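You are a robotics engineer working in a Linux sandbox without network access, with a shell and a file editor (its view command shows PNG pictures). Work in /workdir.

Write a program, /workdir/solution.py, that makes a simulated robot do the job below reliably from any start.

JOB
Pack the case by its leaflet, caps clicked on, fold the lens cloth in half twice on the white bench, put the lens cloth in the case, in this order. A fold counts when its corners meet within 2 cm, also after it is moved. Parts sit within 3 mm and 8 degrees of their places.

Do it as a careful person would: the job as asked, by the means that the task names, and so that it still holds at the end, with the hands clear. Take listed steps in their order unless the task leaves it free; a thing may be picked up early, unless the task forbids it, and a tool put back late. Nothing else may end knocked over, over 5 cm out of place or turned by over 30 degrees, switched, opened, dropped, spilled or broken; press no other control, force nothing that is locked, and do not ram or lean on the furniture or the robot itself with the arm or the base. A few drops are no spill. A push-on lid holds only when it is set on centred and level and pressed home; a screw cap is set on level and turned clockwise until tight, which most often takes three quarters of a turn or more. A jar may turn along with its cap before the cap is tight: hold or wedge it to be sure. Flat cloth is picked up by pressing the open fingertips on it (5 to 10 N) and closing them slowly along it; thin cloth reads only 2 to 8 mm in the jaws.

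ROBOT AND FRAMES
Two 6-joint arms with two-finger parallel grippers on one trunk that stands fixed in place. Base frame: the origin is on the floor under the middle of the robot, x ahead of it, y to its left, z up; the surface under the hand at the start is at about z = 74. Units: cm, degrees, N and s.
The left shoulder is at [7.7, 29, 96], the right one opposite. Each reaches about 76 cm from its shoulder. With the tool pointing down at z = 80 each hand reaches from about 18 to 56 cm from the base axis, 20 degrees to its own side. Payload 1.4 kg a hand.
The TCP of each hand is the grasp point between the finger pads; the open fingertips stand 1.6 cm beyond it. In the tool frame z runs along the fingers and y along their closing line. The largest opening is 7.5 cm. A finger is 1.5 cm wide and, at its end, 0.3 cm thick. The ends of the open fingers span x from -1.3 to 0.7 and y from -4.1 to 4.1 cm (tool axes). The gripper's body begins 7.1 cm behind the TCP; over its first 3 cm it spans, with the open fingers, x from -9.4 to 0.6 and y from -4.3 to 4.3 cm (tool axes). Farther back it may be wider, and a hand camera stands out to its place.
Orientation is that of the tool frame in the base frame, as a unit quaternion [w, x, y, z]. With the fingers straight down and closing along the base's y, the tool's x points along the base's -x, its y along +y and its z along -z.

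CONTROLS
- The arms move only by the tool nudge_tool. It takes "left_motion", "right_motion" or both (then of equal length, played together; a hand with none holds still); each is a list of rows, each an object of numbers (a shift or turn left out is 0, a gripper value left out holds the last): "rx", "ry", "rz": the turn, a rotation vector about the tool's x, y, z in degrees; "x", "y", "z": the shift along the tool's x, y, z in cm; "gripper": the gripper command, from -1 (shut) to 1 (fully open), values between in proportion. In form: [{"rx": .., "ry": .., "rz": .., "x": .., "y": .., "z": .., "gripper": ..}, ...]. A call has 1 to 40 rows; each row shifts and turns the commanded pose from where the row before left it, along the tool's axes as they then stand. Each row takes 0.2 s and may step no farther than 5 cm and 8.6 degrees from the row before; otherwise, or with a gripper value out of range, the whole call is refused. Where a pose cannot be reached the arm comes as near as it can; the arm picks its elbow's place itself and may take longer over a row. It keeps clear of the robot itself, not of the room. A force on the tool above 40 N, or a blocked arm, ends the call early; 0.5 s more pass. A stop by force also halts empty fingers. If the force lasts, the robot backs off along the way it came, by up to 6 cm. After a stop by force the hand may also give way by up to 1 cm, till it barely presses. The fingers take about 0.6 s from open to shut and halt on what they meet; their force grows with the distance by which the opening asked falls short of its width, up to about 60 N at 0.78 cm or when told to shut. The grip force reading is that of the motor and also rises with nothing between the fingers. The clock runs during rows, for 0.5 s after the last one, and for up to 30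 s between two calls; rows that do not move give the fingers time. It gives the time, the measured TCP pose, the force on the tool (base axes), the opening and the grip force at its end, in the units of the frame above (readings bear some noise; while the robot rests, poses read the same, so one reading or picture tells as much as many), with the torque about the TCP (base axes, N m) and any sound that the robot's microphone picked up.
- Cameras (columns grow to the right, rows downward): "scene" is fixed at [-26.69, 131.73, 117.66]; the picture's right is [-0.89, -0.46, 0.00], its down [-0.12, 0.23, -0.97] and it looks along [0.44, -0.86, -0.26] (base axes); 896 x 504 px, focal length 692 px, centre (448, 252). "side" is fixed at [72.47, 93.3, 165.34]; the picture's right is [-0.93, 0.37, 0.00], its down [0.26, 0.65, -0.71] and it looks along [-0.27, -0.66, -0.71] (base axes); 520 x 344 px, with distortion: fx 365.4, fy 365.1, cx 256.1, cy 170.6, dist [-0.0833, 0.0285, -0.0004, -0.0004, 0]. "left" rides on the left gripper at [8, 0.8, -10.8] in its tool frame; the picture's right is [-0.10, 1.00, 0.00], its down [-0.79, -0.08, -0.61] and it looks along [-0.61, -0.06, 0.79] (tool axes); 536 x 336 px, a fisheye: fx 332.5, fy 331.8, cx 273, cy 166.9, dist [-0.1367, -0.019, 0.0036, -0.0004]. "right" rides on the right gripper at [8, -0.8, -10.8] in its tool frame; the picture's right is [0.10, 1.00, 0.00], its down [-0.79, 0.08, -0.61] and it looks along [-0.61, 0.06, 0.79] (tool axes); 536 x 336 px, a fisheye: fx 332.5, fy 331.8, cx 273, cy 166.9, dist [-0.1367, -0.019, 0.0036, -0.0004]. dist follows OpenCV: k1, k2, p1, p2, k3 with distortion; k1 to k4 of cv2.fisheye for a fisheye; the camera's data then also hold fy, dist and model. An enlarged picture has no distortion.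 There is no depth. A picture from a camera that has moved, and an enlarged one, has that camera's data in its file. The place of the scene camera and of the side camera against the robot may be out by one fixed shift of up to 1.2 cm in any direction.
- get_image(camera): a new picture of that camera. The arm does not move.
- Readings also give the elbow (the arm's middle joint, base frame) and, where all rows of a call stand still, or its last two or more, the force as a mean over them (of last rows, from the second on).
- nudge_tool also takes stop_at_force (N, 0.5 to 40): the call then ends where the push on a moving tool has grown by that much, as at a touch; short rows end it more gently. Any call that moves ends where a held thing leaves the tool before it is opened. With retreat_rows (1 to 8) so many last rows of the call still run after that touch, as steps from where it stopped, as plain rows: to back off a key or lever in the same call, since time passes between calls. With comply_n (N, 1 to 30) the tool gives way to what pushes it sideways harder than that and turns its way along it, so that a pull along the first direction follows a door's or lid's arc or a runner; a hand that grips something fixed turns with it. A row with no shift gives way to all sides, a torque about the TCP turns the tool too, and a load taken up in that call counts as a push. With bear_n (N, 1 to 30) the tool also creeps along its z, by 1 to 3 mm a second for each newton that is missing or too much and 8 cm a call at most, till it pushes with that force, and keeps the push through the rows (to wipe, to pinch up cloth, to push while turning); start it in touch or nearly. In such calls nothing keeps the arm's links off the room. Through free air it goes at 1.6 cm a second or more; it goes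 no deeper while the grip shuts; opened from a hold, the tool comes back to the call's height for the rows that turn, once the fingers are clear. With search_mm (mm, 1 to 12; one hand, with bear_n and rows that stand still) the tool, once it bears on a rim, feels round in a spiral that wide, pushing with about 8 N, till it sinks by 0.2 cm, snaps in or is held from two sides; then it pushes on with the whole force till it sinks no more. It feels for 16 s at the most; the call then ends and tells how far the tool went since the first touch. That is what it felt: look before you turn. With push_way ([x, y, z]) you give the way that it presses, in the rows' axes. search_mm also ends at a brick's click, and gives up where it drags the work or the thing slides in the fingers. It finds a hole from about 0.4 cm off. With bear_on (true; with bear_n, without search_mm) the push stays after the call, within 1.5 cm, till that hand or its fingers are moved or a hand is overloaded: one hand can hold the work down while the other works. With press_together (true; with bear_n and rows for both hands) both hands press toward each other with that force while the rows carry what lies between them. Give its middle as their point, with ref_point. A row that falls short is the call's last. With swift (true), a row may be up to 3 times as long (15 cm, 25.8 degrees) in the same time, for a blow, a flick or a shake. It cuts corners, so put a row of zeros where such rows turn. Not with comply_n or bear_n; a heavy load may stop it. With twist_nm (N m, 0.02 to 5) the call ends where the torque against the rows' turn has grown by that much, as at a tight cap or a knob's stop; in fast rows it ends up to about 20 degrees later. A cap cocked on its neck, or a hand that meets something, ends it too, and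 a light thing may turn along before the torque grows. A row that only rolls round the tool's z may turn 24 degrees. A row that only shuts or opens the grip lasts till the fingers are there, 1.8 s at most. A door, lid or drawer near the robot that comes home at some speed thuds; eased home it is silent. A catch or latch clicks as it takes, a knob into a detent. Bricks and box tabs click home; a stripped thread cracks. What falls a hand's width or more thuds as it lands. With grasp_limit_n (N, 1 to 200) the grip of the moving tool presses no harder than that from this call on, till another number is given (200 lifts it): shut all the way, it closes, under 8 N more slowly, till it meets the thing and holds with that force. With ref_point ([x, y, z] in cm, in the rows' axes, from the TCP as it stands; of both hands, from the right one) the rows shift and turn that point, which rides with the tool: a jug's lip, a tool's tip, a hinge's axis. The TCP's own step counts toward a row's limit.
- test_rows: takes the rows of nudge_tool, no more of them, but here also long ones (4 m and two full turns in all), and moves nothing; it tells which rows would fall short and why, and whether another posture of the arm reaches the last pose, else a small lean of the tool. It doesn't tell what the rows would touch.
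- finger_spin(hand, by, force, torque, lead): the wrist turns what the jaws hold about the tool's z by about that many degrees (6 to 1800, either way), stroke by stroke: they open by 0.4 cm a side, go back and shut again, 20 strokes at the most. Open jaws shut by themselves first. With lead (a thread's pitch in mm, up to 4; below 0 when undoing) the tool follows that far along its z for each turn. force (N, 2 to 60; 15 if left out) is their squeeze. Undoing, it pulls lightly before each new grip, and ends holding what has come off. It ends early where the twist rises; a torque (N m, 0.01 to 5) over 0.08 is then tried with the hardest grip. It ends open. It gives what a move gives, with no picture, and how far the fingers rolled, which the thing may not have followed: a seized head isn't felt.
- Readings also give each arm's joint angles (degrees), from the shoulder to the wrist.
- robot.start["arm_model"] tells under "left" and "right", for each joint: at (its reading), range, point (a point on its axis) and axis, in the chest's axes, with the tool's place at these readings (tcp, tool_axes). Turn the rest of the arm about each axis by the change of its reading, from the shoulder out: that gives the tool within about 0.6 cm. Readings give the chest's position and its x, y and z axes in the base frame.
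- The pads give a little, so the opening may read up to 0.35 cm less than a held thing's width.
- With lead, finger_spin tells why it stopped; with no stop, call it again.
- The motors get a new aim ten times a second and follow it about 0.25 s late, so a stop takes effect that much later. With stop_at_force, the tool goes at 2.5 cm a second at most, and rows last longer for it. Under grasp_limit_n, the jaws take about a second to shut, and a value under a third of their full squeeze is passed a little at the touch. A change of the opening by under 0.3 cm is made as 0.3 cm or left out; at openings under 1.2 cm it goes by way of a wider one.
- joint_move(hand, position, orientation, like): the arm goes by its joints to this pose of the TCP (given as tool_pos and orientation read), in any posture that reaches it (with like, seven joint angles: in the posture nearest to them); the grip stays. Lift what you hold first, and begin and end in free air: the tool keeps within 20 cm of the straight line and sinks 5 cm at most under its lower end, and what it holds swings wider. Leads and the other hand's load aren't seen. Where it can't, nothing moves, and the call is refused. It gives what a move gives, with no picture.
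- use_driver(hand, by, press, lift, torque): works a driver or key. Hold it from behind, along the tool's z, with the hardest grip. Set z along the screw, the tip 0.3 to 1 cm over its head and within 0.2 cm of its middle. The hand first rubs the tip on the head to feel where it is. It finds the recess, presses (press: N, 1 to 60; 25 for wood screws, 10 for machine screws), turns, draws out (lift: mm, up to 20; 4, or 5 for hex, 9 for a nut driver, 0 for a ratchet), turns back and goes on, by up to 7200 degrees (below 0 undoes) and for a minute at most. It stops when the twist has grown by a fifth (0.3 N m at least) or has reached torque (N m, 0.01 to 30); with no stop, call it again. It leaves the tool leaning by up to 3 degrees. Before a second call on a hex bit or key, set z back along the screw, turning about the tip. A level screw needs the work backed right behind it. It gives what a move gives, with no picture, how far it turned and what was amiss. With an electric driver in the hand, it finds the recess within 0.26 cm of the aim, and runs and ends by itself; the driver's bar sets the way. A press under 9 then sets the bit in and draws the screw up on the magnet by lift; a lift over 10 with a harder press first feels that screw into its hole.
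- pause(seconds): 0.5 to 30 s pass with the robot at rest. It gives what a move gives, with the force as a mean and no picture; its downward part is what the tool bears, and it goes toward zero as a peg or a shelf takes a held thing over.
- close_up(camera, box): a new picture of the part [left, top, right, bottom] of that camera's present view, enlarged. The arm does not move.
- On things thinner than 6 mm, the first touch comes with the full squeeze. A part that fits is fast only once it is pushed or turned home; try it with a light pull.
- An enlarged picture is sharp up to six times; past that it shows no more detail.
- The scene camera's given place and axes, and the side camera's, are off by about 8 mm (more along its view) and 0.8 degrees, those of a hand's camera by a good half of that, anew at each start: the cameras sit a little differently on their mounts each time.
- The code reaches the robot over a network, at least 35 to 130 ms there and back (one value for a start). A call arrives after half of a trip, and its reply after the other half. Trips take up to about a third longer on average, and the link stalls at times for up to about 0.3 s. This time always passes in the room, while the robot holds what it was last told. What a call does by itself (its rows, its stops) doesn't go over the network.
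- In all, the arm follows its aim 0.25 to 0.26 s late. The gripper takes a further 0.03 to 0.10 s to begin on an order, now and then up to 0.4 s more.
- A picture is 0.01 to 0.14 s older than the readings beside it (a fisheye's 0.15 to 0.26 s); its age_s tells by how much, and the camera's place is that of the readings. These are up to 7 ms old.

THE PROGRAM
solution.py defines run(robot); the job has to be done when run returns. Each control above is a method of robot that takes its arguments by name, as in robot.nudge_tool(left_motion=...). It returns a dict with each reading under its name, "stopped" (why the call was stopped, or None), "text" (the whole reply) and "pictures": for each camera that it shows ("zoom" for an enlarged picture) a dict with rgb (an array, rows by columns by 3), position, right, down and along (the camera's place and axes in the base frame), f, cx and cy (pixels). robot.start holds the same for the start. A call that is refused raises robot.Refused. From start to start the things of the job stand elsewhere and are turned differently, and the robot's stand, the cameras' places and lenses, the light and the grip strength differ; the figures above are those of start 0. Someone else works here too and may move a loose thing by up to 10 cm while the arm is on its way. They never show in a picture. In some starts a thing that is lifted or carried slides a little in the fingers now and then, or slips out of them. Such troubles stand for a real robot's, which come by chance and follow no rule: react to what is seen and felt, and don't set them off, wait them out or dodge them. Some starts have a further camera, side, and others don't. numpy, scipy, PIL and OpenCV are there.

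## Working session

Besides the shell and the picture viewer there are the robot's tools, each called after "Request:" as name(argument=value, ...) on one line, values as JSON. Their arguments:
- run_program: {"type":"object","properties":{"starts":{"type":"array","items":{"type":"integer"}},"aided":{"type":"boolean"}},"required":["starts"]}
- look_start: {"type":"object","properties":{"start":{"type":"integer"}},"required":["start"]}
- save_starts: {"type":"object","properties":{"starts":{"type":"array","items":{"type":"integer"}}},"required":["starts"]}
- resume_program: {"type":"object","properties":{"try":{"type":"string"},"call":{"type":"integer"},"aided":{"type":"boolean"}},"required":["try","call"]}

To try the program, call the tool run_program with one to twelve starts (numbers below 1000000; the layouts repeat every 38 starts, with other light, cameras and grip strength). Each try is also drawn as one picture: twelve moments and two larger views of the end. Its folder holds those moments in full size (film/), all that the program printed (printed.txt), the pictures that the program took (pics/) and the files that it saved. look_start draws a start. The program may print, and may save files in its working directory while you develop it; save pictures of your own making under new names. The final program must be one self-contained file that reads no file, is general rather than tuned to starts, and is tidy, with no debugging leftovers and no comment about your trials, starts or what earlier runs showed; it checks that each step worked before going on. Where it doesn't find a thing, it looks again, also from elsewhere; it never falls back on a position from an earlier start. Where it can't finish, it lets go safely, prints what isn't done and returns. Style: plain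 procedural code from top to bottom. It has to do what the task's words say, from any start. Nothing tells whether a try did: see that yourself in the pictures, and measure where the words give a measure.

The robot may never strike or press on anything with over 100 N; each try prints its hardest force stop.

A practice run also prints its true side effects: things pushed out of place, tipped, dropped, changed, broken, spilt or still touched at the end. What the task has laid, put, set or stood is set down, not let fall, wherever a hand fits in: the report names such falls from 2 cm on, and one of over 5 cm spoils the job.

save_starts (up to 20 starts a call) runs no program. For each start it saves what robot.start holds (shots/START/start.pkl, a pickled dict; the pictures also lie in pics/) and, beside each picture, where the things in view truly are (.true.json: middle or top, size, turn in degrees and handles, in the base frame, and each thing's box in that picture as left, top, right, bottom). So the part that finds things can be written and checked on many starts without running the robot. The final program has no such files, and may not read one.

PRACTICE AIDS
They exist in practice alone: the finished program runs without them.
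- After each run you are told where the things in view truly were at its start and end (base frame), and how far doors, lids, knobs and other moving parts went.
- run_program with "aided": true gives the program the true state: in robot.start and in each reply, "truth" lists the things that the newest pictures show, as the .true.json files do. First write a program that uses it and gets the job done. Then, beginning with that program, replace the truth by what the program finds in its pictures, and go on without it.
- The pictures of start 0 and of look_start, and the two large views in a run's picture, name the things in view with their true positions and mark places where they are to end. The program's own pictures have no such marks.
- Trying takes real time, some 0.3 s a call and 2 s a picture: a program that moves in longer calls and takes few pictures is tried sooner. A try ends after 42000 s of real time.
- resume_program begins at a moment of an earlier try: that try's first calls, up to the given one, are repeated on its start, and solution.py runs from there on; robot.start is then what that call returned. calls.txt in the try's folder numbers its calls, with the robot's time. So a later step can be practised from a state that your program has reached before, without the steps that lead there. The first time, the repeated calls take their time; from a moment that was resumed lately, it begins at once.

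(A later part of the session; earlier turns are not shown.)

```bash
cd /workdir/dev; cat p8.py
```

```text
# ---------------------------------------------------------------- handling the cloth

TIP = shift(.7, 0, 1.6)     # the corner of the fingertips that meets the bench
LEANS = np.array([(turn, pitch, roll) for turn in range(-36, 37, 12) for pitch in (-15, -5, 5, 15, 25, 35, 40, 45)
                  for roll in range(-45, 61, 15)], float)
UPRIGHT = LEANS[(LEANS[:, 2] == 0) & (LEANS[:, 1] > 0)]
# First fold: how far from the cloth's side and past its middle each hand pinches, and its roll in laying down.
INSET, PAST, ROLL = {'left': .65, 'right': 1.2}, {'left': .1, 'right': -.1}, {'left': 15, 'right': 45}
SKEW = {'left': -2, 'right': -5}        # degrees by which these pinches are turned, against a shear between the halves
GIRTH = np.array([8, 8, 8, 8, 6, 5, 4.5, 4.5, 4.5, 4.5])    # radii of an arm, from the shoulder to the hand
LOOSE, SQUARE, STRICT = (25, 50, 45), (16, 50, 45), (10, 30, 12)       # leeways of a lean
EMPTY = .03                 # shut fingers that read less than this hold nothing
TWO_PLY = .1                # and with less than this they do not hold a whole fold
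SNUG = .36                  # the opening that holds a doubled hem without crushing it
WAD = .7                    # fingers that stay wider than this hold a crumpled one
NO_WAY = 50                 # the cost of what cannot be done
# Ways of the fingertips: distance to the side on which the cloth comes to lie, and height.
HOVER = np.array([(0, 0), (0, 7)])
LAY = np.array([(20, 14.5), (19, 12.2), (14, 10.3), (9, 7), (5, 3.5), (0, 1.2)])
SWING = .8                  # degrees by which the line of the hands turns for each cm of laying down
PULLS = (13, 17, 21)        # how far the strip may be drawn in as its near end is lifted
DRIFT = 1.5                 # how far its far end tends to stray to the left meanwhile
HEM = np.array([2.35, .1])  # how far a scooped corner comes to lie beyond the fingertips, ahead and to the left
BARE = (-1.2, 3.1), (.75, 4.5)          # spots ahead of and below the fingertips that a well-held end leaves free
EDGE = {'left': 2.9, 'right': 1.1}      # how far from the strip's sides the hands scoop


def leaning(points, yaw, leans):
    """Tool poses with the fingertips at the points, for each lean (turn, pitch and roll) from the yaw."""
    turn, pitch, roll = np.reshape(leans, (-1, 3)).T
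    R = Rotation.from_euler('ZXY', np.c_[yaw + turn, roll, 180 - pitch], degrees=True).as_matrix()
    poses = np.tile(np.eye(4), np.shape(points)[:-1] + (len(R), 1, 1))
    poses[..., :3, :3], poses[..., :3, 3] = R, np.asarray(points)[..., None, :] - R @ TIP[:3, 3]
    return poses


def axes_of(line):
    """The directions ahead and to the left, for a line that runs from right to left."""
    return direction(line + np.array([-90, 0]))


def way_points(places, line, way):
    """The points of a way that ends at each of the places, coming from the left of the line."""
    xy = np.reshape(places, (-1, 1, 2)) + way[:, :1] * direction(line + 90)
    return np.dstack([xy, np.broadcast_to(BENCH + way[:, 1], xy.shape[:2])])


def lean_costs(hand, points, yaw, leans, liked=(0, 15, 0), fence=(0, np.inf), leeway=LOOSE):
    """What each lean costs at each point; much if out of reach, in the way of things, or beyond the fence.

    The fence keeps the hands apart. It is given by its bearing and its distance from the fingertips.
    """
    hull = few_hand_points(5) - TIP[:3, 3]
    cloud = hull[hull[:, 2] < -3] @ leaning(np.zeros(3), yaw, leans)[:, :3, :3].transpose(0, 2, 1)
    room = joint_room(hand, leaning(points, yaw, leans))
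    free = (room > -8) & ((cloud[..., :2] @ direction(fence[0])).max(1) < fence[1])
    index = np.nonzero(free)
    cloud = points[index[:-1]][:, None] + cloud[index[-1]]
    free[index] = (on_map(W['floor'], cloud) < cloud[..., 2] - 1).all(1)
    return (3 * np.exp(-np.maximum(room, -8) / 3) + NO_WAY * (room < 0) + 9 * NO_WAY * ~free
            + (((leans - liked) / leeway) ** 2).sum(1))


def line_ends(middles, line, span):
    """Place, yaw and fence of each hand on a line: far apart both face along it, close together they face each other."""
    left, right = (middles + s * span / 2 * direction(line) for s in (1, -1))
    if span > 20:
        return {'right': (right, line, (line, 7.5)), 'left': (left, line, (line + 180, span - 9))}
    return {'right': (right, line, (line, 3.5)), 'left': (left, line + 180, (line + 180, 2.4))}


def skeleton(hand, poses):
    """Middles of balls, with the radii in GIRTH, that fill the arm at each of the poses."""
    q = np.radians(joints_for(hand, poses))
    out = np.c_[direction(-SIDE[hand] * np.degrees(q[:, 0])), np.zeros(len(q))]
    angles = np.c_[q[:, 1], q[:, 1] + q[:, 2] - np.pi / 2, q[:, 1] + q[:, 2]][:, [0, 0, 0, 1, 2, 2, 2, 2], None]
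    links = np.array([8.8, 8.8, 8.8, 6, 6.1, 6.1, 6.1, 6.1])[:, None] * (np.sin(angles) * out[:, None] + np.cos(angles) * [0, 0, 1])
    arm = [6, 30 * SIDE[hand], 96] + 2 * out[:, None] + np.cumsum(links, 1)
    return np.hstack([arm, placed_points(poses, np.array([(-4.4, 0, -16.6), (-4.4, 0, -11)]))])


def lean_pair(point, line, span, liked, leeway=LOOSE):
    """The cost and the poses of the best leans for both hands around a point, with the arms clear of each other."""
    costs, poses, balls = [], [], []
    for hand, (place, yaw, fence) in line_ends(point[:2], line, span).items():
        cost = lean_costs(hand, np.r_[place, point[2]][None], yaw, LEANS, liked[hand], fence, leeway)[0]
        good = cost.argsort()[:60]
        costs.append(cost[good])
        poses.append(leaning(np.r_[place, point[2]], yaw, LEANS[good]))
        balls.append(skeleton(hand, poses[-1]))
    gaps = (norm(balls[0][:, None, :, None] - balls[1][:, None]) - GIRTH[:, None] - GIRTH).min((2, 3))
    cost = costs[0][:, None] + costs[1] + np.exp(np.minimum(4 - gaps, 6))
    i, j = np.unravel_index(cost.argmin(), cost.shape)
    note(('gap', gaps[i, j]))
    return cost[i, j], {'right': poses[0][i], 'left': poses[1][j]}


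def both_cost(middles, line, span, way):
    """For each middle the cost of having both hands upright on the line, at the heights of the way."""
    return sum(lean_costs(hand, way_points(places, line, way), yaw, UPRIGHT, fence=fence, leeway=SQUARE).mean(1).min(-1)
               for hand, (places, yaw, fence) in line_ends(middles, line, span).items())


def lay_cost(end, line, span):
    """The cost of drawing the hanging cloth down till the fingertips are around the end."""
    liked, way = {hand: (0, 20, ROLL[hand]) for hand in SIDE}, LAY[[0, 3, -1]]
    return np.mean([lean_pair(point, line + SWING * aside, span, liked, LOOSE if aside else STRICT)[0]
                    for point, aside in zip(way_points(end, line, way)[0], way[:, 0])])


def flip_costs(middles, line, width, length, pull):
    """For each middle of a strip, the cost of laying its near end on its far end."""
    ahead, span = direction(line - 90), width - sum(EDGE.values())
    starts = middles - (length / 2 - 3) * ahead
    room = (middles - pull * ahead)[:, 0] - abs(ahead[1]) * width / 2 - W['front']
    return (both_cost(starts - ahead, line, span, HOVER) + both_cost(starts - (pull - 8) * ahead, line, span, np.array([(0, 13)]))
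            + both_cost(starts + (length - 1 - pull) * ahead, line, span, HOVER) + room / 15 + NO_WAY * (room < 2) + (pull - 13) / 2)


def free_places(line, width, length, step=2.0):
    """Middles at which such a rectangle lies on the bench, clear of all things."""
    middles = grid_points(np.arange(W['front'] + 6, 62, step), np.arange(-40, 40, step))[:, :2]
    ground = spots((middles[:, None], line, width, length), *grid_points(*[np.linspace(-1, 1, 15)] * 2).T[:2])
    return middles[((on_map(W['floor'], ground) == BENCH) & (ground[..., 0] > W['front'])).all(1)]


def cheapest(options, what):
    """The rest of the option whose first entry, its cost, is the lowest."""
    best = min(options, key=lambda option: option[0], default=[np.inf])
    note(('cost', what, round(best[0], 1)))
    if best[0] > NO_WAY / 3:
        raise Trouble('there is no way to ' + what)
    return best[1:]


def fingertips(hand):
    return (tool_now(hand) @ TIP)[:3, 3]


def gather(hands, widths, steps=np.zeros(3)):
    """Closes the fingers through the widths while each hand's command is shifted by the steps.

    A fold that slips between the fingers stops the robot; then the rest is sent anew.
    """
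    steps = np.broadcast_to(steps, (len(widths), 3))
    angles = {hand: np.array([joints_for(hand, shift(*step) @ W['command'][hand]) for step in steps]) for hand in hands}
    rows = np.arange(len(widths))
    for _ in range(4):
        if send({hand: q[rows] for hand, q in angles.items()}, widths[rows]):
            break
        done = abs(widths - max(map(opening, hands))).argmin()
        rows = np.r_[done, done:len(widths)]


def bear_down(hand, force):
    for _ in range(3):
        height = fingertips(hand)[2]
        if press(hand, TIP, force) and height - fingertips(hand)[2] < .6:
            break


def land(hand, down, width, force):
    """Presses the open fingertips on the cloth at the pose."""
    glide(hand, shift(z=.8) @ down, 1.5, width)
    settle(hand, shift(z=.8) @ down, within=(.15, .15, .4, .7, .7, 3))
    glide(hand, shift(z=-.2) @ down, .4)
    bear_down(hand, force)


def pucker(hands, width, sweep=(0, 0)):
    """Nearly closes the fingers along the cloth on which they press, then eases the press, or cloth would jam under them.

    With a sweep the hands move that way meanwhile, so that the finger on that side stays where it is.
    """
    W['squeeze'].update(dict.fromkeys(hands, 200))
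    widths = np.arange(width, 1.25, -.35 if any(sweep) else -.2)
    gather(hands, widths, np.c_[np.outer((width - widths) / 2 + 1.3, sweep), (widths - width) / 20])
    for hand in hands:
        press(hand, TIP, 1.5)


def pinch(hands, width, rise=0):
    """Pinches up the cloth on which the fingers press, rising before they shut; gives the hands that have not got it."""
    pucker(hands, width)
    if rise:
        lift(hands, rise)
    gather(hands, np.zeros(2))
    for hand in hands:
        press(hand, TIP, 0)
    return [hand for hand in hands if opening(hand) < EMPTY]


def scoop(downs, inward, width, tilt):
    """Gathers all layers at an edge of the cloth: one finger sweeps in over the bench while the other stays on the cloth.

    The hands lean onto the sweeping finger by the tilt.
    """
    for hand, down in downs.items():
        tip = (down @ TIP)[:3, 3]
        land(hand, pose(rot(tilt * np.r_[inward[1], -inward[0], 0]), tip) @ shift(*-tip) @ down, width, 6)
    note('landed2')
    pucker(downs, width, inward)
    widths = np.array([1.02, .69, SNUG, SNUG])
    if not follow({hand: [shift(*k * inward, -.1) @ tool_now(hand) for k in (.3, .55, .75, .75)] for hand in downs}, widths):
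        gather(downs, widths[2:])
    for hand in downs:
        press(hand, TIP, 0)


def glide_all(ends):
    follow(paths_to({hand: tool_now(hand) for hand in ends}, ends, 1))


def lift(hands, height):
    glide_all({hand: shift(z=height) @ tool_now(hand) for hand in hands})


def unpinch(hands, width, height=6):
    """Opens the fingers and lifts them off."""
    widths = np.minimum(np.arange(1.3, width + 1, .6), width)
    follow({hand: [tool_now(hand)] * len(widths) for hand in hands}, widths)
    lift(hands, height)


def slide(piece, goal, goal_line):
    """Draws the cloth over the bench under both fingertips, till its middle lies at the goal."""
    middle, line, width, length = piece
    steps = np.linspace(0, 1, 3 + int(max(norm(goal - middle), abs(goal_line - line) / 3) / 1.5))
    frames = np.array([pose(rot([0, 0, line - 90 + k * (goal_line - line)]), [*(middle + k * (goal - middle)), BENCH])
                       for k in steps])
    options = []
    for x, y, _ in grid_points(np.array([-1, 0, 1]) * (length / 2 - 5), np.array([-1, 0, 1]) * (width / 2 - 5.5)):
        way = apply(frames[-1], [x, y, 0]) - apply(frames[0], [x, y, 0])
        lead = unit(way) @ (apply(frames[0], [x, y, 0]) - frames[0][:3, 3])
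        for hand in SIDE:
            for yaw in range(-180, 180, 30):
                for pitch in (5, 20, 35):
                    poses = frames @ tool([x, y, 0], yaw, pitch) @ inv(TIP)
                    room, cloud = joint_room(hand, poses).min(), placed_points(poses, few_hand_points(6))
                    if room > 2 and (on_map(W['floor'], cloud) < cloud[..., 2] + 1).all():
                        options.append((-norm(way) - lead + pitch / 10 + 20 / room, hand, poses))
    hand, poses = cheapest(options, 'slide the cloth into reach')
    use(hand)
    travel(hand, shift(z=2) @ poses[0], 6)
    settle(hand, shift(z=.6) @ poses[0], within=(.5, .5, .4, .6, .6, 5))
    follow({hand: [poses[0]] * 8 + list(poses)}, bear_n=3)
    lag = (poses[-1] @ TIP)[:2, 3] - fingertips(hand)[:2]       # the soft wrist stays behind by about as much each time
    follow({hand: path_to(tool_now(hand), shift(*unit(lag) * min(norm(lag), 2)) @ poses[-1], least=8)}, bear_n=3)
    note(('aim', 'slide', hand, piece, goal, goal_line, (poses[0] @ TIP)[:2, 3] - middle, lag, (poses[-1] @ TIP)[:2, 3] - fingertips(hand)[:2]))
    glide(hand, shift(z=4) @ tool_now(hand), 1.5)


def flat_costs(middles, line, width, length):
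    """For each middle of the flat cloth, the cost of folding it there; it must not hang over the bench's edge."""
    room = middles[..., 0] - abs(direction(line)) @ [width, length] / 2 - W['front']
    return both_cost(middles, line, width - sum(INSET.values()), HOVER) + np.exp(-room / 1.2) / 2


def bring_near(piece, effort):
    """Slides the flat cloth to where both hands reach the ends of its midline, if that is worth the effort."""
    middle, line, width, length = piece
    options = [(flat_costs(*piece)[0] - effort, middle, line)]
    for goal_line in range(70, 111, 10):
        middles = free_places(goal_line, width - 1, length - 1, 1.5)
        gap = middles[:, 1] - abs(direction(goal_line)) @ [length, width] / 2 - W['scene']['case'][1, 3] - CASE_HALF[1]
        cost = flat_costs(middles, goal_line, width, length) + norm(middles - middle) / 40 + np.exp(-gap / 1.5)
        options += [(c + abs(goal_line - line) / 100, m, goal_line) for c, m in zip(cost, middles)]
    goal, goal_line = cheapest(options, 'reach the cloth with both hands')
    note(('aim', 'near', piece, goal, goal_line, W['front']))
    if goal is not middle:
        slide(piece, goal, goal_line)
    return goal is not middle


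# ---------------------------------------------------------------- folding

def pose_to_see(hand, down, places):
    """The pose nearest to a hover over down at which the hand's camera shows most of the ground around the places."""
    view, wrist = W['open view'][hand], shift(-4.4, 0, -24)
    around = np.vstack([grid_points([x - 1.6, x + 1.6], [y - 1.6, y + 1.6]) for x, y in places])
    options = []
    for tilt, height, _ in grid_points(np.arange(0, 36, 5), np.arange(7, 20)):
< truncated lines 283-321 >
...oint, line, span, liked, leeway=LOOSE, width=None):
    """Brings the fingertips of both hands together onto a line around a point; with a width they open on the way."""
    for _ in range(3):
        left, right = fingertips('left'), fingertips('right')
        start, start_line, ways = (left + right) / 2, bearing(left - right), {hand: [tool_now(hand)] for hand in SIDE}
        for k in np.linspace(0, 1, 2 + int(max(norm(point - start) / 6, abs(line - start_line) / 15)))[1:]:
            poses = lean_pair(start + k * (point - start), start_line + k * (line - start_line), span, liked, leeway)[1]
            for hand, way in paths_to({hand: way[-1] for hand, way in ways.items()}, poses, .4 if width else 1.5, 4).items():
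                ways[hand] += way
        widths = width and np.minimum(opening('left') + .7 * np.arange(2, len(ways['left']) + 1), width)
        done = follow({hand: way[1:] for hand, way in ways.items()}, widths)
        if min(map(opening, SIDE)) < EMPTY:
            raise Trouble('the cloth slipped from the fingers')
        if done:
            return poses
    raise Trouble('the hands met something')


def plan_strip(piece):
    """Where the fingertips end the first fold, and on what line, so that both hands reach the strip for the second."""
    middle, line, width, length = piece
    span, options = width - sum(INSET.values()), []
    for margin in (1.7, .8):
        W['floor'] = floor_map(margin)
        for goal_line in range(-20, 31, 10):
            middles, left = free_places(goal_line, width + 2 * margin, length / 2 + 3, 1.5), direction(goal_line + 90)
            ends = middles - (length / 4 - 2.3) * left
            cost = np.min([np.mean([flip_costs(middles + astray * left, goal_line + 90, length / 2, width, pull)
                                    for astray in (0, 1.5 * margin)], 0) for pull in PULLS], 0) + norm(middles - middle) / 100
            for i in (cost + both_cost(ends, goal_line, span, LAY[-1:]) / 10).argsort()[:12]:
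                options.append(((cost[i] + lay_cost(ends[i], goal_line, span)) / 5 + abs(goal_line) / 500, ends[i], goal_line))
        if any(option[0] < 3 for option in options):
            break
    return cheapest(options, 'lay down the folded cloth')


def fold_first(piece):
    """Lifts the cloth by both ends of its midline, so that the halves hang together, and draws it down as a strip."""
    middle, line, width, length = piece
    goal, goal_line = plan_strip(piece)
    W['floor'] = floor_map(.8)
    leans, downs = {}, {}
    park('left')
    for hand, (place, yaw, fence) in line_ends(middle, line, width - sum(INSET.values())).items():
        leans[hand] = upright_lean(hand, place, yaw + SKEW[hand], fence)
        downs[hand] = aim_between(hand, leaning(np.r_[place, BENCH], yaw + SKEW[hand], leans[hand])[0], piece)
    # The shear grows with the reach; a slant of the crease makes up for that.
    downs['left'] = shift(*(middle[0] - 47) / 55 * direction(line - 90), 0) @ downs['left']
    note(('fold', goal, goal_line, *leans.values()))
    empty = list(downs)
    for gape, least in (4.2, TWO_PLY), (4.6, TWO_PLY), (5.2, EMPTY):
        for hand in empty:
            land(hand, downs[hand], gape, 8)
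        pinch(empty, gape, .6)
        lift(empty, 1.5)
        empty = [hand for hand in SIDE if opening(hand) < least]
        if not empty:
            break
        note(('aim', 'again', empty))
        lift(empty, 2)
    else:
        raise Trouble('the hands did not get the cloth')
    note('pinched')
    left, right = fingertips('left'), fingertips('right')
    span, rolled = norm(left - right) - .3, {hand: (0, leans[hand][1], ROLL[hand]) for hand in SIDE}
    lift(SIDE, 2)
    move_line((left + right) / 2 + [0, 0, 15.5], bearing(left - right), span, leans)
    for k, point in enumerate(way_points(goal, goal_line, LAY)[0]):
        move_line(point, goal_line + SWING * LAY[k, 0], span, *((leans,) if k < 1 else (rolled,) if k < 4 else (rolled, STRICT)))
    unpinch(SIDE, 3.5)
    note('rel')
    park_both()
    return goal + (length / 4 - 2.3) * direction(goal_line + 90), goal_line + 90, length / 2, width


def scoop_end(piece, attempt):
    """Scoops up both layers of the strip's near end. Gives the leans, and how far from the side the left hand holds.

    If a layer stays behind or hangs slack under the fingers, the end is laid back and stroked flat.
    """
    _, line, width, _ = piece
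    axes, leans, downs = axes_of(line), {}, {}
    ends = line_ends(spots(piece, -1, 0) + [.85, (EDGE['right'] - EDGE['left']) / 2] @ axes, line, width - sum(EDGE.values()))
    corners = {hand: spots(piece, -1, side) for hand, side in SIDE.items()}
    park('left')
    for hand, (place, yaw, fence) in ends.items():
        leans[hand] = upright_lean(hand, place, yaw, fence)
        downs[hand] = leaning(np.r_[place, BENCH], yaw, leans[hand])[0]
        seen = see_corner(view_from_above(hand, downs[hand], [corners[hand]]), corners[hand], line + 90 - 45 * SIDE[hand])
        note(('aim', hand, corners[hand], seen))
        if seen is not None:
            corners[hand], downs[hand] = seen, shift(*seen - corners[hand]) @ downs[hand]
    note(('aim', 'leans', *leans.values()))
    scoop(downs, axes[0], 5.9, np.clip(2 * attempt, 4, 8))
    note('shut2')
    inset, holds = (corners['left'] - fingertips('left')[:2]) @ axes[1], {hand: tool_now(hand) for hand in SIDE}
    if opening('left') < WAD:
        glide_all({hand: shift(*.7 * axes[0], 4) @ T for hand, T in holds.items()})
        views = {hand: look(hand) for hand in SIDE}
        beneath = [cloth_share(view, fingertips(hand) + [*ahead * axes[0], -depth], .6)
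                   for hand, view in views.items() for ahead, depth in BARE]
        note(('aim', 'behind', *np.round(beneath, 2)))
        note('lifted2')
        if max(beneath) < .1 + .1 * attempt:
            return leans, inset
        glide_all({hand: shift(*-.5 * axes[0], .5) @ T for hand, T in holds.items()})
    smooth_hem(holds, -axes, 1.5)
    raise Trouble('the hands did not get both layers of the cloth')


def brush(hand, end, way):
    """Brushes the top layer of the cloth along the way, up to the next; the fingertips come down slantwise to the end pose."""
    for _ in range(2):
        glide(hand, shift(*-way, 3) @ end, 1.5, 1.2)
        settle(hand, shift(*-way, 1.3) @ end, within=(.3, .3, .25, 2, 2, 3))
        glide(hand, end, .4)
        glide(hand, shift(z=3) @ end, 1)


def smooth_hem(laid, axes, back):
    """Lets go of the rolled hem and unrolls it: one finger holds the cloth, that far back, while the other opens over the hem.

    Gives the point at which the left hand pressed.
    """
    unpinch(laid, 2, 1.5)
    follow({hand: [shift(z=z) @ tool_now(hand) for z in (.7, 1.4, 2.3, 3.5)] for hand in laid}, 3.5)
    note('free2')
    skim, places = rot(-4 * np.r_[axes[1], 0]), {}
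    for hand, T in laid.items():
        place = places[hand] = np.r_[(T @ TIP)[:2, 3] - back * axes[0], BENCH]
        down = pose(skim @ tool(place, *heading(T))[:3, :3], place) @ inv(TIP)
        glide(hand, shift(z=5) @ down, 1.5, 1.2)
        land(hand, down, 1.2, 4)
    note('borne2')
    pressed, widths = np.r_[places['left'][:2], fingertips('left')[2]], np.arange(1.6, 7.3, .4)
    gather(laid, widths, np.outer((widths - 1.2) / 2 + 1, skim[:, :2] @ axes[0]))
    lift(laid, 7)
    note('stroked2')
    return pressed


def see_far_end(far, line, width, pivot):
    """The loose corner at the far end of the half-lifted strip and that end's line; the strip swings about the pivot."""
    across = (width + 1.5) * direction(line)        # the bulge of the crease makes the strip look wider
    left, right = see_corner(look('left'), far, line - 45), see_corner(look('right'), far - across, line - 135, height=1.2)
    note(('aim', 'far', far, line, left, right, None if right is None else right + across))
    if left is not None and right is not None:
        return left, line + np.clip(bearing(left - right) - line, -5, 5)
    seen = left if left is not None else far if right is None else right + across
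    return seen, line + bearing(seen - pivot) - bearing(far - pivot)


def fold_second(piece, attempt):
    """Lays the strip's near end on its far end, coming straight along it so that the fold is square, and strokes it flat."""
    middle, line, width, length = piece
    pull = cheapest([(flip_costs(middle[None], line, width, length, pull)[0] / 5, pull) for pull in PULLS], 'fold the strip')[0]
    leans, inset = scoop_end(piece, attempt)
    start, across = (fingertips('left') + fingertips('right'))[:2] / 2, (fingertips('left') - fingertips('right'))[:2]
    span = norm(across) - .2
    for along, z in (6.1 - pull, 13), (9.1 - pull, 10.5):
        move_line(np.r_[start + along * direction(line - 90), BENCH + z], bearing(across), span, leans)
    note('way2')
    far, pivot = spots(piece, 1, 1) + [[-pull, DRIFT], [-pull - 20, DRIFT]] @ axes_of(line)
    first_line = far_line = line
    for along, z in (-7, 7), (-5, 5), (-2.5, 2.7), (0, 1.8), (0, .8):
        end = far + ([along, -inset - span / 2] - HEM) @ axes_of(line)
        poses = move_line(np.r_[end, BENCH + z], line, span, leans, STRICT)
        if z > 1:
            far, far_line = see_far_end(far, far_line, width, pivot)
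            line = first_line + np.clip(far_line - first_line, -7, 7) / 2
    for hand, T in poses.items():
        settle(hand, T @ TIP, TIP, (.15, .15, .3, 4, 4, 8), 4)
    note(('aim', 'far', far, line, round(inset, 1)))
    note('laid2')
    ahead, pressed = direction(line - 90), smooth_hem(poses, axes_of(line), 3)
    brush('left', tool(pressed + [*.5 * ahead, 0], *heading(poses['left'])) @ inv(TIP), 5 * ahead)
    lift(['left'], 4)
    note('rel2')
    park('right')
    W['active'] = 'left'
    return far - [length / 4, width / 2] @ axes_of(line), line, width, length / 2


# ---------------------------------------------------------------- bringing the folded cloth into the case

NIP = 1.8       # how far from the closed corner the fingertips pinch
GAPE = 4.8      # how wide they open for it
TRAIL = 10.0    # how far behind the fingertips lies the point about which the dragged cloth turns
LANE = -21.0    # the x, in the case's frame, along which it passes the case


def drag_way(place, course, reach):
    """Points of the fingertips and courses that draw the cloth along the front of the case and slantwise into the bay.

    The cloth's middle is reach behind the fingertips.
    """
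    case = W['scene']['case']
    slant = direction(45)
    pivot = apply(inv(case), np.r_[place - TRAIL * direction(course), BENCH])[:2]
    stations = [(LANE, min(pivot[1] - 8, CASE_HALF[1] + 12)), BAY_MIDDLE + LANE * slant / slant[0],
                BAY_MIDDLE - (TRAIL - reach + .8) * slant]
    stations = stations[2 if pivot[1] - pivot[0] < BAY_MIDDLE[1] + 4 else 1 if pivot[1] < CASE_HALF[1] + 14 else 0:]
    pivots, courses = [pivot], [course - bearing(case[:, 0])]
    for station in stations:
        turn = (bearing(station - pivots[-1]) - courses[-1] + 180) % 360 - 180
        swing, run = 1 + int(abs(turn) / 9), 1 + int(norm(station - pivots[-1]) / 2)
        pivots += [pivots[-1]] * swing + list(np.linspace(pivots[-1], station, run + 1)[1:])
        courses += list(courses[-1] + turn * np.minimum(np.arange(1, swing + run + 1) / swing, 1))
    xy = np.array(pivots) + TRAIL * direction(np.array(courses))
    outside = (abs(xy) - CASE_HALF).max(1)
    heights = np.interp(outside, [4, 8], [CASE_RIM + 1.5, 1.6])
    return apply(case, np.c_[xy, heights]), np.array(courses) + bearing(case[:, 0])


def plan_drag(points, courses):
    """The hand, its pose for the pinch and its poses along as much of the way as is best done with one hold."""
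    holds = []
    for hand in SIDE:
        for flip in (0, 180):
            along = np.array([lean_costs(hand, p[None], c + flip, LEANS, (0, 20, 0))[0] for p, c in zip(points, courses)])
            take = np.array([lean_costs(hand, way_points(p[:2], 0, HOVER), c + flip, UPRIGHT, (0, 20, 0))[0].mean(0)
                             for p, c in zip(points, courses)]) + (UPRIGHT[:, 0] / 12) ** 2 + 9 * (points[:, 2:] > BENCH + 2)
            holds.append((hand, flip, along, take))
    rest = np.zeros(len(points))
    for i in range(len(points) - 2, -1, -1):
        options = [(2 + take[i].min() + np.maximum.accumulate(along[i:].min(1))[1:] + rest[i + 1:], hand, flip, along, take)
                   for hand, flip, along, take in holds]
        cost, hand, flip, along, take = min(options, key=lambda option: option[0].min())
        rest[i] = cost.min()
    cheapest([(rest[0] - 4,)], 'bring the cloth to the case')
    poses = [leaning(p, c + flip, LEANS[k])[0] for p, c, k in zip(points[:cost.argmin() + 2], courses, along.argmin(1))]
    return hand, leaning(np.r_[points[0, :2], BENCH], courses[0] + flip, UPRIGHT[take[0].argmin()])[0], poses


def drag(hand, down, poses):
    """Pinches the cloth at the pose down and draws it through the poses, as far as it stays in the fingers."""
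    land(hand, down, GAPE, 5)
    if pinch([hand], GAPE):
        return
    note('nipped')
    way = sum((path_to(A, B, 1.5, 5) for A, B in zip([tool_now(hand)] + poses, poses)), [])
    for i in range(0, len(way), 12):
        if not follow({hand: way[i:i + 12]}) or opening(hand) < EMPTY:
            return
        note('dragged')
    glide(hand, shift(z=BENCH + 1.2 - fingertips(hand)[2]) @ tool_now(hand), .6)


def stow(piece, course):
    """Draws the folded cloth by its closed corner, which points along the course, till it is seen in the bay."""
    for _ in range(7):
        middle, line, width, length = piece
        reach = np.hypot(width, length) / 2 - NIP
        place = middle + reach * direction(course)
        points, courses = drag_way(place, course, reach)
        hand, down, poses = plan_drag(points, courses)
        note(('drag', hand, place, course, heading(down), len(poses), len(points)))
        use(hand)
        travel(hand, shift(z=7) @ down, 6)
        corner = place + NIP * direction(course)
        seen = see_corner(look(hand), corner, course, 4, .7)
        drag(hand, down if seen is None else shift(*seen - corner) @ down, poses[1:])
        course = courses[norm(points[:, :2] - fingertips(hand)[:2]).argmin()]
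        piece = fingertips(hand)[:2] - reach * direction(course), course + 45, width, length
        unpinch([hand], 4.5)
        note('left')
        piece = rectangle(see_cloth(hand, piece), course + 45)
        course = piece[1] - 45
        note(('aim', 'bay', apply(inv(W['scene']['case']), [*piece[0], BENCH])[:2] - BAY_MIDDLE, piece[1:]))
        if max(piece[2:]) > 1.5 * max(width, length):
            raise Trouble('the cloth has come unfolded')
        if (abs(apply(inv(W['scene']['case']), [*piece[0], BENCH])[:2] - BAY_MIDDLE) < 3).all():
            return
    raise Trouble('the cloth does not get into the bay')
```

```bash
cd /workdir/dev; cat eg.py; python3 eg.py | tail -70; cat p7.py
```

```text
from sq2 import *
G.update({4599:2.82,4602:1.24,4605:2.05,4608:1.46,4611:9.5,4617:1.2,4620:1.22,4623:5.8,4626:1.63,4629:2.6,4632:1.22})
rows=[]
for r in '125 127 128 129 131 132 133 134'.split():
  for d in sorted(glob.glob('/workdir/runs/%s_start*'%r)):
    P=pairs(d);st=int(d.split('start')[1])
    if len(P)<5: continue
    try: m=G[st] if st in G else stg.rows(d+'/log.txt')['rel2'][0][3]
    except Exception: continue
    F=sorted((int(f.split('/')[-1].split('_')[0]),f) for f in glob.glob(d+'/pics/*_right.png'))
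    f=[f for n,f in F if n<P[0][0]][-1];c=json.load(open(f[:-3]+'json'));im=cv2.imread(f).astype('f4')
    p=np.array(c['position']);X,Y=np.meshgrid(p[0]+np.arange(-20,20,.1),p[1]+np.arange(-5,30,.1),indexing='ij')
    a=cv2.remap(im,*proj(c,np.dstack([X,Y,X*0+74.1])),cv2.INTER_LINEAR)+1
    y=cv2.morphologyEx(((a[...,0]/a[...,1]<.62)&(a[...,2]>.95*a[...,1])&(a[...,1]>50)).astype('u1'),cv2.MORPH_OPEN,np.ones((9,9)))>0
    if not y.any(): continue
    i,j=np.argwhere(y)[(np.argwhere(y)@[1,.6]).argmin()]
    b=np.flatnonzero(a[:i,j,0]>1.25*a[:i,j,2])
    rows.append(((i-b[-1])*.1 if len(b) else 99,r,st,st%38,m,len(P)))
for x in sorted(rows)[:34]: print('edge %.1f %s:%d L%d gap %.1f n%d'%x)
e=np.array([x[0] for x in rows]);m=np.array([x[4] for x in rows])
for lo,hi in (0,2.5),(2.5,3.5),(3.5,5),(5,100): k=(e>=lo)&(e<hi);print(lo,hi,k.sum(),(m[k]<=2).mean())
edge 2.6 127:5061 L7 gap 2.1 n5
edge 2.8 134:4623 L25 gap 5.8 n5
edge 2.9 127:5047 L31 gap 9.8 n5
edge 2.9 127:5161 L31 gap 2.4 n5
edge 2.9 133:4566 L6 gap 1.4 n5
edge 3.0 132:5315 L33 gap 2.5 n8
edge 3.1 125:4477 L31 gap 1.3 n5
edge 3.1 127:5085 L31 gap 7.7 n16
edge 3.2 125:4453 L7 gap 3.6 n5
edge 3.2 128:5199 L31 gap 1.3 n5
edge 3.3 129:5199 L31 gap 1.4 n5
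edge 3.3 132:5313 L31 gap 2.6 n6
edge 3.3 134:4629 L31 gap 2.6 n5
edge 3.4 127:5123 L31 gap 7.0 n6
edge 3.5 131:4530 L8 gap 1.6 n5
edge 3.5 134:4632 L34 gap 1.2 n5
edge 3.6 131:4554 L32 gap 2.1 n5
edge 3.7 134:4611 L13 gap 9.5 n5
edge 3.9 129:5175 L7 gap 3.5 n5
edge 4.3 125:4479 L33 gap 1.3 n5
edge 4.4 128:5177 L9 gap 1.3 n5
edge 4.4 131:4536 L14 gap 1.6 n5
edge 4.4 133:4575 L15 gap 1.2 n5
edge 4.5 125:4455 L9 gap 1.4 n5
edge 4.5 129:5177 L9 gap 1.3 n5
edge 4.5 132:5291 L9 gap 1.8 n6
edge 4.6 133:4569 L9 gap 1.4 n5
edge 4.7 128:5201 L33 gap 1.1 n5
edge 4.9 133:4593 L33 gap 1.3 n5
edge 5.0 131:4545 L23 gap 3.6 n7
edge 5.0 133:4560 L0 gap 1.7 n5
edge 5.1 129:5201 L33 gap 2.0 n5
edge 5.1 134:4605 L7 gap 2.0 n5
edge 5.3 133:4572 L12 gap 5.1 n5
0 2.5 0 nan
2.5 3.5 14 0.2857142857142857
3.5 5 15 0.8
5 100 64 0.734375
# ---------------------------------------------------------------- seeing the cloth

CELL = .25
MAP_X, MAP_Y = np.arange(10, 95, CELL), np.arange(-55, 75, CELL)


def top_view(views, z=BENCH + .15):
    """The bench seen from above, put together from the views, and where any of them shows it."""
    places = grid_points(MAP_X, MAP_Y, z)
    total, sight = np.zeros((len(places), 3)), np.zeros(len(places))
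    for view in views:
        pixels, eye = project(view, places), view['camera'][:3, 3] - places
        weight = usable(view, pixels) * (30 * eye[:, 2] / norm(eye) ** 2) ** 6
        total += sample(view['image'], pixels) * weight[:, None]
        sight += weight
    return (total / (sight[:, None] + 1e-12)).reshape(len(MAP_X), len(MAP_Y), 3), sight.reshape(len(MAP_X), -1) > .003


def yellowness(colours):
    """1 for the cloth and 0 for the bench, in light and in shade."""
    red, green, blue = np.moveaxis(colours, -1, 0)
    return np.clip((1 - blue / (green + 1e-3)) / .55, 0, 1) * (green > .7 * red) * (red > .95 * green) * (red > .25)


def find_front(views):
    """The x at which the bench begins."""
    image, seen = top_view(views, BENCH)
    pale = (image.min(2) > .55) & (image.min(2) > .8 * image.max(2)) | (yellowness(image) > .5)
    span = abs(MAP_Y - W['scene']['case'][1, 3] - 10) < 40
    off = ((seen & ~pale)[:, span].sum(1) >= .7 * seen[:, span].sum(1))
    nearest = min(T[0, 3] for T in W['scene'].values())
    return MAP_X[off & (MAP_X < nearest)].max(initial=17) + 1


def cloth_outline(views):
    """Points around the largest yellow patch, and those of them beyond which nothing is seen."""
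    image, seen = top_view(views)
    yellow = (seen & (yellowness(image) > .5)).astype(np.uint8)
    contours = cv2.findContours(cv2.morphologyEx(yellow, cv2.MORPH_OPEN, np.ones((3, 3))), cv2.RETR_EXTERNAL,
                                cv2.CHAIN_APPROX_NONE)[0]
    contour = max(contours, key=cv2.contourArea, default=None)
    if contour is None or cv2.contourArea(contour) * CELL ** 2 < 35:
        return np.zeros((0, 2)), np.zeros((0, 2))
    columns, rows = contour[:, 0].T
    outline = np.c_[MAP_X[rows], MAP_Y[columns]]
    return outline, outline[cv2.erode(seen.astype(np.uint8), np.ones((5, 5)))[rows, columns] == 0]


def rectangle(outline, line=90):
    """The smallest rectangle around the points: middle, the axis nearest to the line, width along it, and length."""
    (x, y), sizes, angle = cv2.minAreaRect(outline.astype(np.float32))
    k = round((line - angle) / 90)
    return np.array([x, y]), angle + 90 * k, sizes[k % 2] - .5, sizes[1 - k % 2] - .5


def spots(piece, ahead, across):
    """Points of a rectangle, by shares of its half length and half width."""
    middle, line, width, length = piece
    return (middle + np.multiply.outer(ahead, direction(line - 90)) * length / 2
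            + np.multiply.outer(across, direction(line)) * width / 2)


def see_cloth(hand, piece):
    """Looks at the cloth, which is thought to be this rectangle, till all of its outline is seen."""
    views, need = [], np.ones(8)
    targets = spots(piece, [-1, -1, -1, 0, 1, 1, 1, 0], [-1, 0, 1, 1, 1, 0, -1, -1])
    for attempt in range(8):
        hand, T, worth = best_view([hand] if attempt < 4 else SIDE, np.c_[targets, np.full(len(need), BENCH)], need)
        use(hand)
        travel(hand, T, FULL_OPEN)
        views.append(look(hand))
        outline, unsure = cloth_outline(views)
        if len(unsure) < .01 * len(outline):
            return outline
        need = need * (1 - .8 * worth)
        if len(unsure):
            unsure = unsure[::1 + len(unsure) // 8]
            targets = np.vstack([targets, unsure + 3 * unit(unsure - outline.mean(0))])
            need = np.r_[need / 3, np.ones(len(unsure))]
    raise Trouble('the cloth is not in plain sight')


def see_edge(view, start, along, inward):
    """How far inward of the stretch from start to start + along the view shows an edge of the cloth, or None."""
    across = np.arange(-3, 3.01, .05)
    places = start + np.linspace(0, 1, 15)[:, None, None] * along + across[:, None] * inward
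    pixels = project(view, np.dstack([places, np.full(places.shape[:2], BENCH + .15)]))
    yellow, seen = yellowness(sample(view['image'], pixels)), usable(view, pixels)
    steps = np.where(seen[:, 12:] & seen[:, :-12], yellow[:, 12:] - yellow[:, :-12], 0)
    found = [np.average(across[6:-6], weights=np.maximum(s - .7 * s.max(), 0)) for s in steps if s.max() > .5]
    return np.median(found) if len(found) > 3 else None


def see_corner(view, place, course, leg=1.5, height=.15):
    """The corner of the cloth that lies near the place and points along the course, or None if it is hidden.

    It is the corner of the right angle that just holds the cloth's tip, over legs of the given length.
    """
    steps = np.arange(-3 - leg, 4, .05)
    places = place + steps[:, None, None] * direction(course - 45) + steps[:, None] * direction(course + 45)
    pixels = project(view, np.dstack([places, np.full(places.shape[:2], BENCH + height)]))
    seen = usable(view, pixels)
    yellow = ((yellowness(sample(view['image'], pixels)) > .5) & seen).astype(np.uint8)
    cells = np.argwhere(cv2.morphologyEx(yellow, cv2.MORPH_OPEN, np.ones((5, 5))))
    if not len(cells):
        return None
    i, j = cells[cells.sum(1) > cells.sum(1).max() - leg / .05].max(0)
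    plain = 10 < min(i, j) and max(i, j) < len(steps) - 6 and seen[norm(places - places[i, j]) < .7].all()
    return places[i, j] if plain else None


def cloth_share(view, point, reach):
    """How much of a level patch around the point the view shows to be cloth."""
    patch = grid_points(*(np.linspace(-reach, reach, 9) + point[:2, None]), point[2])
    return (yellowness(sample(view['image'], project(view, patch))) > .5).mean()

/workdir/dev/eg.py:21: RuntimeWarning: Mean of empty slice.
  for lo,hi in (0,2.5),(2.5,3.5),(3.5,5),(5,100): k=(e>=lo)&(e<hi);print(lo,hi,k.sum(),(m[k]<=2).mean())
numpy/_core/_methods.py:144: RuntimeWarning: invalid value encountered in scalar divide
  ret = ret.dtype.type(ret / rcount)
```

```bash
cd /workdir/dev; cat mock.py; cat b.sh; cat z4.py; sed -n 275,325p p8.py
```

```text
"""kinematic stand-in for the robot, to catch crashes offline: python3 mock.py layout [file]"""
import sys,os,pickle,time,numpy as np,cv2
os.chdir('/workdir');sys.path.insert(0,'dev')
from lay import truth
M={};exec(open('dev/p1.py').read()+open('dev/p2.py').read(),M);globals().update({k:v for k,v in M.items() if k[0]!='_'})
NAMES={'polish tin':'tin','eye loupe':'loupe','lens brush':'brush','dust blower':'blower','swab tube':'swab tube','lens cleaner':'cleaner','cleaner cap':'cleaner cap','swab cap':'swab cap','polish cap':'tin cap','blue case':'case'}
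M['hand_hulls']=lambda w:[ConvexHull([[x,k*(w/2+y),z] for z,xs,ys in ((1.55,(.65,-.8),(0,.3)),(-7.1,(.7,-9.4),(0,2.2))) for x in xs for y in ys]).equations for k in (1,-1)]
class Robot:
    class Refused(Exception): pass
    def __init__(s,lay):
        s.T=truth(lay);s.scene={NAMES[n]:shift(t['centre'][0],t['centre'][1],74) for n,t in s.T.items() if n in NAMES}
        s.cmd={h:tool([30.6,12.9*SIDE[h],95.9]) for h in SIDE};s.q={h:joints_for(h,s.cmd[h]) for h in SIDE};s.w={h:7.5 for h in SIDE};s.t=0;s.held={};s.n=0
        s.start=s.reply();s.start['truth']=list(s.T.values())
    def reply(s,text=''):
        r={'stopped':None,'text':text,'time_s':s.t}
        for h in SIDE:
            T=forward(h,s.q[h]);r.update({h+'_tool_pos':T[:3,3],h+'_orientation':np.roll(Rotation.from_matrix(T[:3,:3]).as_quat(),1),h+'_width':s.w[h],h+'_joint angles':np.insert(s.q[h],2,0),h+'_wrist_force':np.zeros(3),h+'_gripper_force':0,h+'_moment':np.zeros(3)})
        r['truth']=[{'name':k,'centre':apply(s.scene[n],[0,0,1.2 if n=='case' else SHAPE[n][:,0].max()/2]),'tilt':0} for k,n in NAMES.items()]
        return r
    def floor(s,n,P):
        c=apply(inv(s.scene['case']),P[:3,3])
        if n+' cap' not in SHAPE and n not in POCKET:
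            b={'tin cap':'tin','swab cap':'swab tube','cleaner cap':'cleaner'}[n]
            if norm(s.scene[b][:2,3]-P[:2,3])<1: return s.scene[b][2,3]+{'tin':2.4,'swab tube':5.9,'cleaner':6.0}[b]
        if (abs(c[:2])<CASE_HALF).all(): return 74+(CASE_FLOOR if n in POCKET and norm(c[:2]-POCKET[n][:2])<.3 else FOAM_TOP)
        return 74
    def step(s,h,g=None):
        q=joints_for(h,s.cmd[h])
        if not np.isfinite(q).all(): print('MOCK unreachable',h,s.cmd[h][:3,3]);return
        d=np.array([.15,.9,.3,.45,.45,.4]);q=q-[0,-.15,0,0,0,0];s.q[h]=np.clip(np.clip(s.q[h],q-d,q+d),*LIMITS.T);T=forward(h,s.q[h])
        if h in s.held:
            n,G=s.held[h];P=T@G;f=s.floor(n,P)
            if P[2,3]<f:
                T=shift(0,0,f-P[2,3])@T;s.q[h]=joints_for(h,T)
            s.scene[n]=T@G
        z=apply(T,[.7,0,1.6])[2]
        if z<74.1: T=shift(0,0,74.1-z)@T;s.q[h]=joints_for(h,T)
        if g is not None:
            w=(g+1)*3.75;s.w[h]=max(w,.2*(z<75.2))
            for n in SHAPE:
                p=apply(inv(s.scene[n]),apply(T,[0,0,.8]));R=SHAPE[n][:,1].max()
                if norm(p[:2])<1.2 and -.3<p[2]<SHAPE[n][:,0].max()+.3 and (h not in s.held or s.held[h][0]==n):
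                    if w<2*R:
                        s.w[h]=2*R-.1
                        if h not in s.held: G=inv(T)@s.scene[n];G[1,3]=0;s.held[h]=(n,G)
                    elif h in s.held: del s.held[h];P=s.scene[n];s.scene[n]=shift(P[0,3],P[1,3],s.floor(n,P))
    def nudge_tool(s,left_motion=None,right_motion=None,**k):
        s.n+=1
        for h,rows in (('left',left_motion),('right',right_motion)):
            assert rows is None or 0<len(rows)<=40
            for r in rows or []:
                v=np.array([r.get(a,0) for a in ('x','y','z','rx','ry','rz')]);assert norm(v[:3])<=5 and norm(v[3:])<=8.6,v
                s.cmd[h]=s.cmd[h]@twist(v);s.step(h,r.get('gripper'));s.t+=.2
        s.t+=.6;return s.reply('heard: snap' if any('cap' in n and s.scene[n][2,3]<s.floor(n,s.scene[n])+.02 and s.scene[n][2,3]>76 for n,_ in s.held.values()) else '')
    def pause(s,seconds): s.t+=seconds;return s.reply()
    def joint_move(s,hand,position,orientation,like=None):
        s.cmd[hand]=pose(Rotation.from_quat(np.roll(orientation,-1)).as_matrix(),position);s.step(hand);s.t+=1;return s.reply()
    def cam(s,h):
        z=unit(np.array([-.61,-.06*SIDE[h],.79]));x=unit(np.cross([-.79,-.08*SIDE[h],-.61],z));T=forward(h,s.q[h])
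        return {'tool':T,'camera':T@pose(np.array([x,np.cross(z,x),z]).T,[8,.8*SIDE[h],-10.8]),'opening':s.w[h],'other hand':(forward(OTHER[h],s.q[OTHER[h]]),s.w[OTHER[h]]),'f':np.array([332.5,332.5]),'centre':np.array([273,167.]),'dist':np.array([-.1367,-.019,.0036,-.0004]),'image':np.zeros((336,536,3))}
    def draw(s,v):
        h,w=v['image'].shape[:2];U=np.mgrid[:h,:w][::-1].reshape(2,-1).T.astype(float);i,c=expect(v,U,s.scene)
        d=rays(v,U);o=v['camera'][:3,3];P=o+d*((74-o[2])/d[:,2:]);C=np.array(s.T['lens cloth']['corners'])[:,:2]
        ins=np.array([np.cross(C[j]-C[j-1],P[:,:2]-C[j-1]) for j in range(4)]);c[(i==-1)&((ins>0).all(0)|(ins<0).all(0))]=COLOUR['cloth']
        c[(i==-1)&(P[:,0]<s.scene['case'][0,3]-31)]=(.3,.6,.8);c[i==-2]=.22
        T=v['camera'];p={'rgb':cv2.GaussianBlur((c.reshape(h,w,3)*170+np.random.randn(h,w,3)*3).clip(0,255),(0,0),.7).astype(np.uint8),'position':T[:3,3],'right':T[:3,0],'down':T[:3,1],'along':T[:3,2],'f':v['f'][0],'cx':v['centre'][0],'cy':v['centre'][1]}
        if v['dist'] is not None: p.update(model='fisheye',dist=v['dist'],fy=v['f'][1])
        return p
    def get_image(s,camera): return {'pictures':{camera:s.draw(s.cam(camera))} if camera in SIDE else {camera:s.draw(s.cam('left'))},'truth':[s.T['lens cloth']]}
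    def close_up(s,camera,box):
        if camera not in SIDE: return {'pictures':{'zoom':s.draw(s.cam('left'))}}
        v=s.cam(camera);assert 0<=box[0]<box[2]<=536 and 0<=box[1]<box[3]<=336,box
        z=rays(v,np.array([(box[0]+box[2])/2,(box[1]+box[3])/2]));x=unit(np.cross(v['camera'][:3,1],z));v['camera'][:3,:3]=np.array([x,np.cross(z,x),z]).T
        v.update(dist=None,f=np.full(2,332.*300/(box[2]-box[0])),centre=np.full(2,150.),image=np.zeros((300,300,3)));return {'pictures':{'zoom':s.draw(v)}}
if __name__=='__main__':
    import warnings;warnings.simplefilter('ignore',DeprecationWarning)
    src=open('solution.py').read();os.makedirs('/tmp/mock',exist_ok=True)
    for lay in sys.argv[1:]:
        os.chdir('/workdir');R=Robot(int(lay));D='/tmp/mock'+(lay if os.environ.get('SEP') else '');os.makedirs(D,exist_ok=True);os.chdir(D);G={};exec(compile(src,'/workdir/solution.py','exec'),G);t0=time.time();G['run'](R)
        print('MOCK',lay,'done',R.n,'calls',round(R.t),'s sim',round(time.time()-t0),'s real')
#!/bin/bash
cd /workdir/dev; ./mk.sh p1.py p2.py p3.py p4.py p5.py p6.py p7.py p8.py p9.py dbg.py cx.py rx.py y0.py y4.py z1.py "$@"

def pack_case(): pass
def verdict(): pass
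def stow(*a): pass
_run4=run
def run(robot):
    globals().update(VAR.get(START,{}))
    if START in VAR: print(VAR[START])
    try: _run4(robot)
    except Exception: log(traceback.format_exc());print('CRASH',traceback.format_exc()[-200:])
    dump()
VAR={}
def tipstate(tag,way,stays):
    r=tc();c=np.zeros((4,3)) if r is None else np.c_[(r[:,:2]-FR['o'])@np.c_[FR['u'],[-FR['u'][1],FR['u'][0]]],r[:,2]-74]
    log('  ',tag,*['| %.2f %.1f %.1f'%(fingertips(h)@way+opening(h)/2-stays[h],np.degrees(tool_now(h)[2,1]*np.sign(tool_now(h)[:3,1]@way)),opening(h)) for h in SIDE],c[:,0].round(1),c[1:3,2].round(1))
# ---------------------------------------------------------------- folding

def pose_to_see(hand, down, places):
    """The pose nearest to a hover over down at which the hand's camera shows most of the ground around the places."""
    view, wrist = W['open view'][hand], shift(-4.4, 0, -24)
    around = np.vstack([grid_points([x - 1.6, x + 1.6], [y - 1.6, y + 1.6]) for x, y in places])
    options = []
    for tilt, height, _ in grid_points(np.arange(0, 36, 5), np.arange(7, 20)):
        T = shift(z=height) @ down @ wrist @ twist([0, 0, 0, 0, tilt, 0]) @ inv(wrist)
        cloud = apply(T, hand_points(4))
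        if (T @ TIP)[2, 3] > BENCH + 5.5 and (cloud[:, 2] > on_map(W['floor'], cloud) + 1.5).all():
            hidden = ~usable(view, project(view, apply(view['tool'] @ inv(T), around)))
            options.append((hidden.sum() + tilt / 25 + height / 15 + np.maximum(1 - joint_room(hand, T), 0), T))
    return cheapest(options, 'look at the cloth')[0]


def upright_lean(hand, place, yaw, fence):
    return UPRIGHT[lean_costs(hand, way_points(place, 0, HOVER), yaw, UPRIGHT, fence=fence, leeway=SQUARE)[0].sum(0).argmin()]


def view_from_above(hand, down, places):
    """Takes a picture of the places and then hovers over the pose."""
    travel(hand, pose_to_see(hand, down, places), 4)
    view = look(hand)
    glide(hand, shift(z=4) @ down)
    return view


def aim_between(hand, down, piece):
    """Moves the pose for a pinch at the hand's side of the flat cloth till it is midway between the two corners."""
    line, place, out = piece[1], (down @ TIP)[:2, 3], direction(piece[1]) * SIDE[hand]
    corners, side, ahead = spots(piece, [1, -1], SIDE[hand]), spots(piece, 0, SIDE[hand]), direction(line - 90)
    view = view_from_above(hand, down, corners)
    seen = [see_corner(view, corner, bearing(corner - piece[0])) for corner in corners]
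    edge = see_edge(view, side - 2.5 * ahead, 5 * ahead, -out)
    moves = [found - corner for found, corner in zip(seen, corners) if found is not None]
    note(('aim', hand, *seen, edge))
    if edge is None and not moves:
        raise Trouble('the cloth is not where it was')
    if len(moves) == 2 and abs((moves[0] - moves[1]) @ ahead) > 2:      # one of them does not lie flat
        moves = [min(moves, key=lambda move: abs(move @ ahead))]
    moved = np.mean(moves or [np.zeros(2)], 0)
    outward = (moved @ out if edge is None else -edge) - INSET[hand]
    return shift(*side - place + (moved @ ahead + PAST[hand]) * ahead + outward * out) @ down


def move_line(point, line, span, liked, leeway=LOOSE, width=None):
    """Brings the fingertips of both hands together onto a line around a point; with a width they open on the way."""
    for _ in range(3):
        left, right = fingertips('left'), fingertips('right')
        start, start_line, ways = (left + right) / 2, bearing(left - right), {hand: [tool_now(hand)] for hand in SIDE}
```

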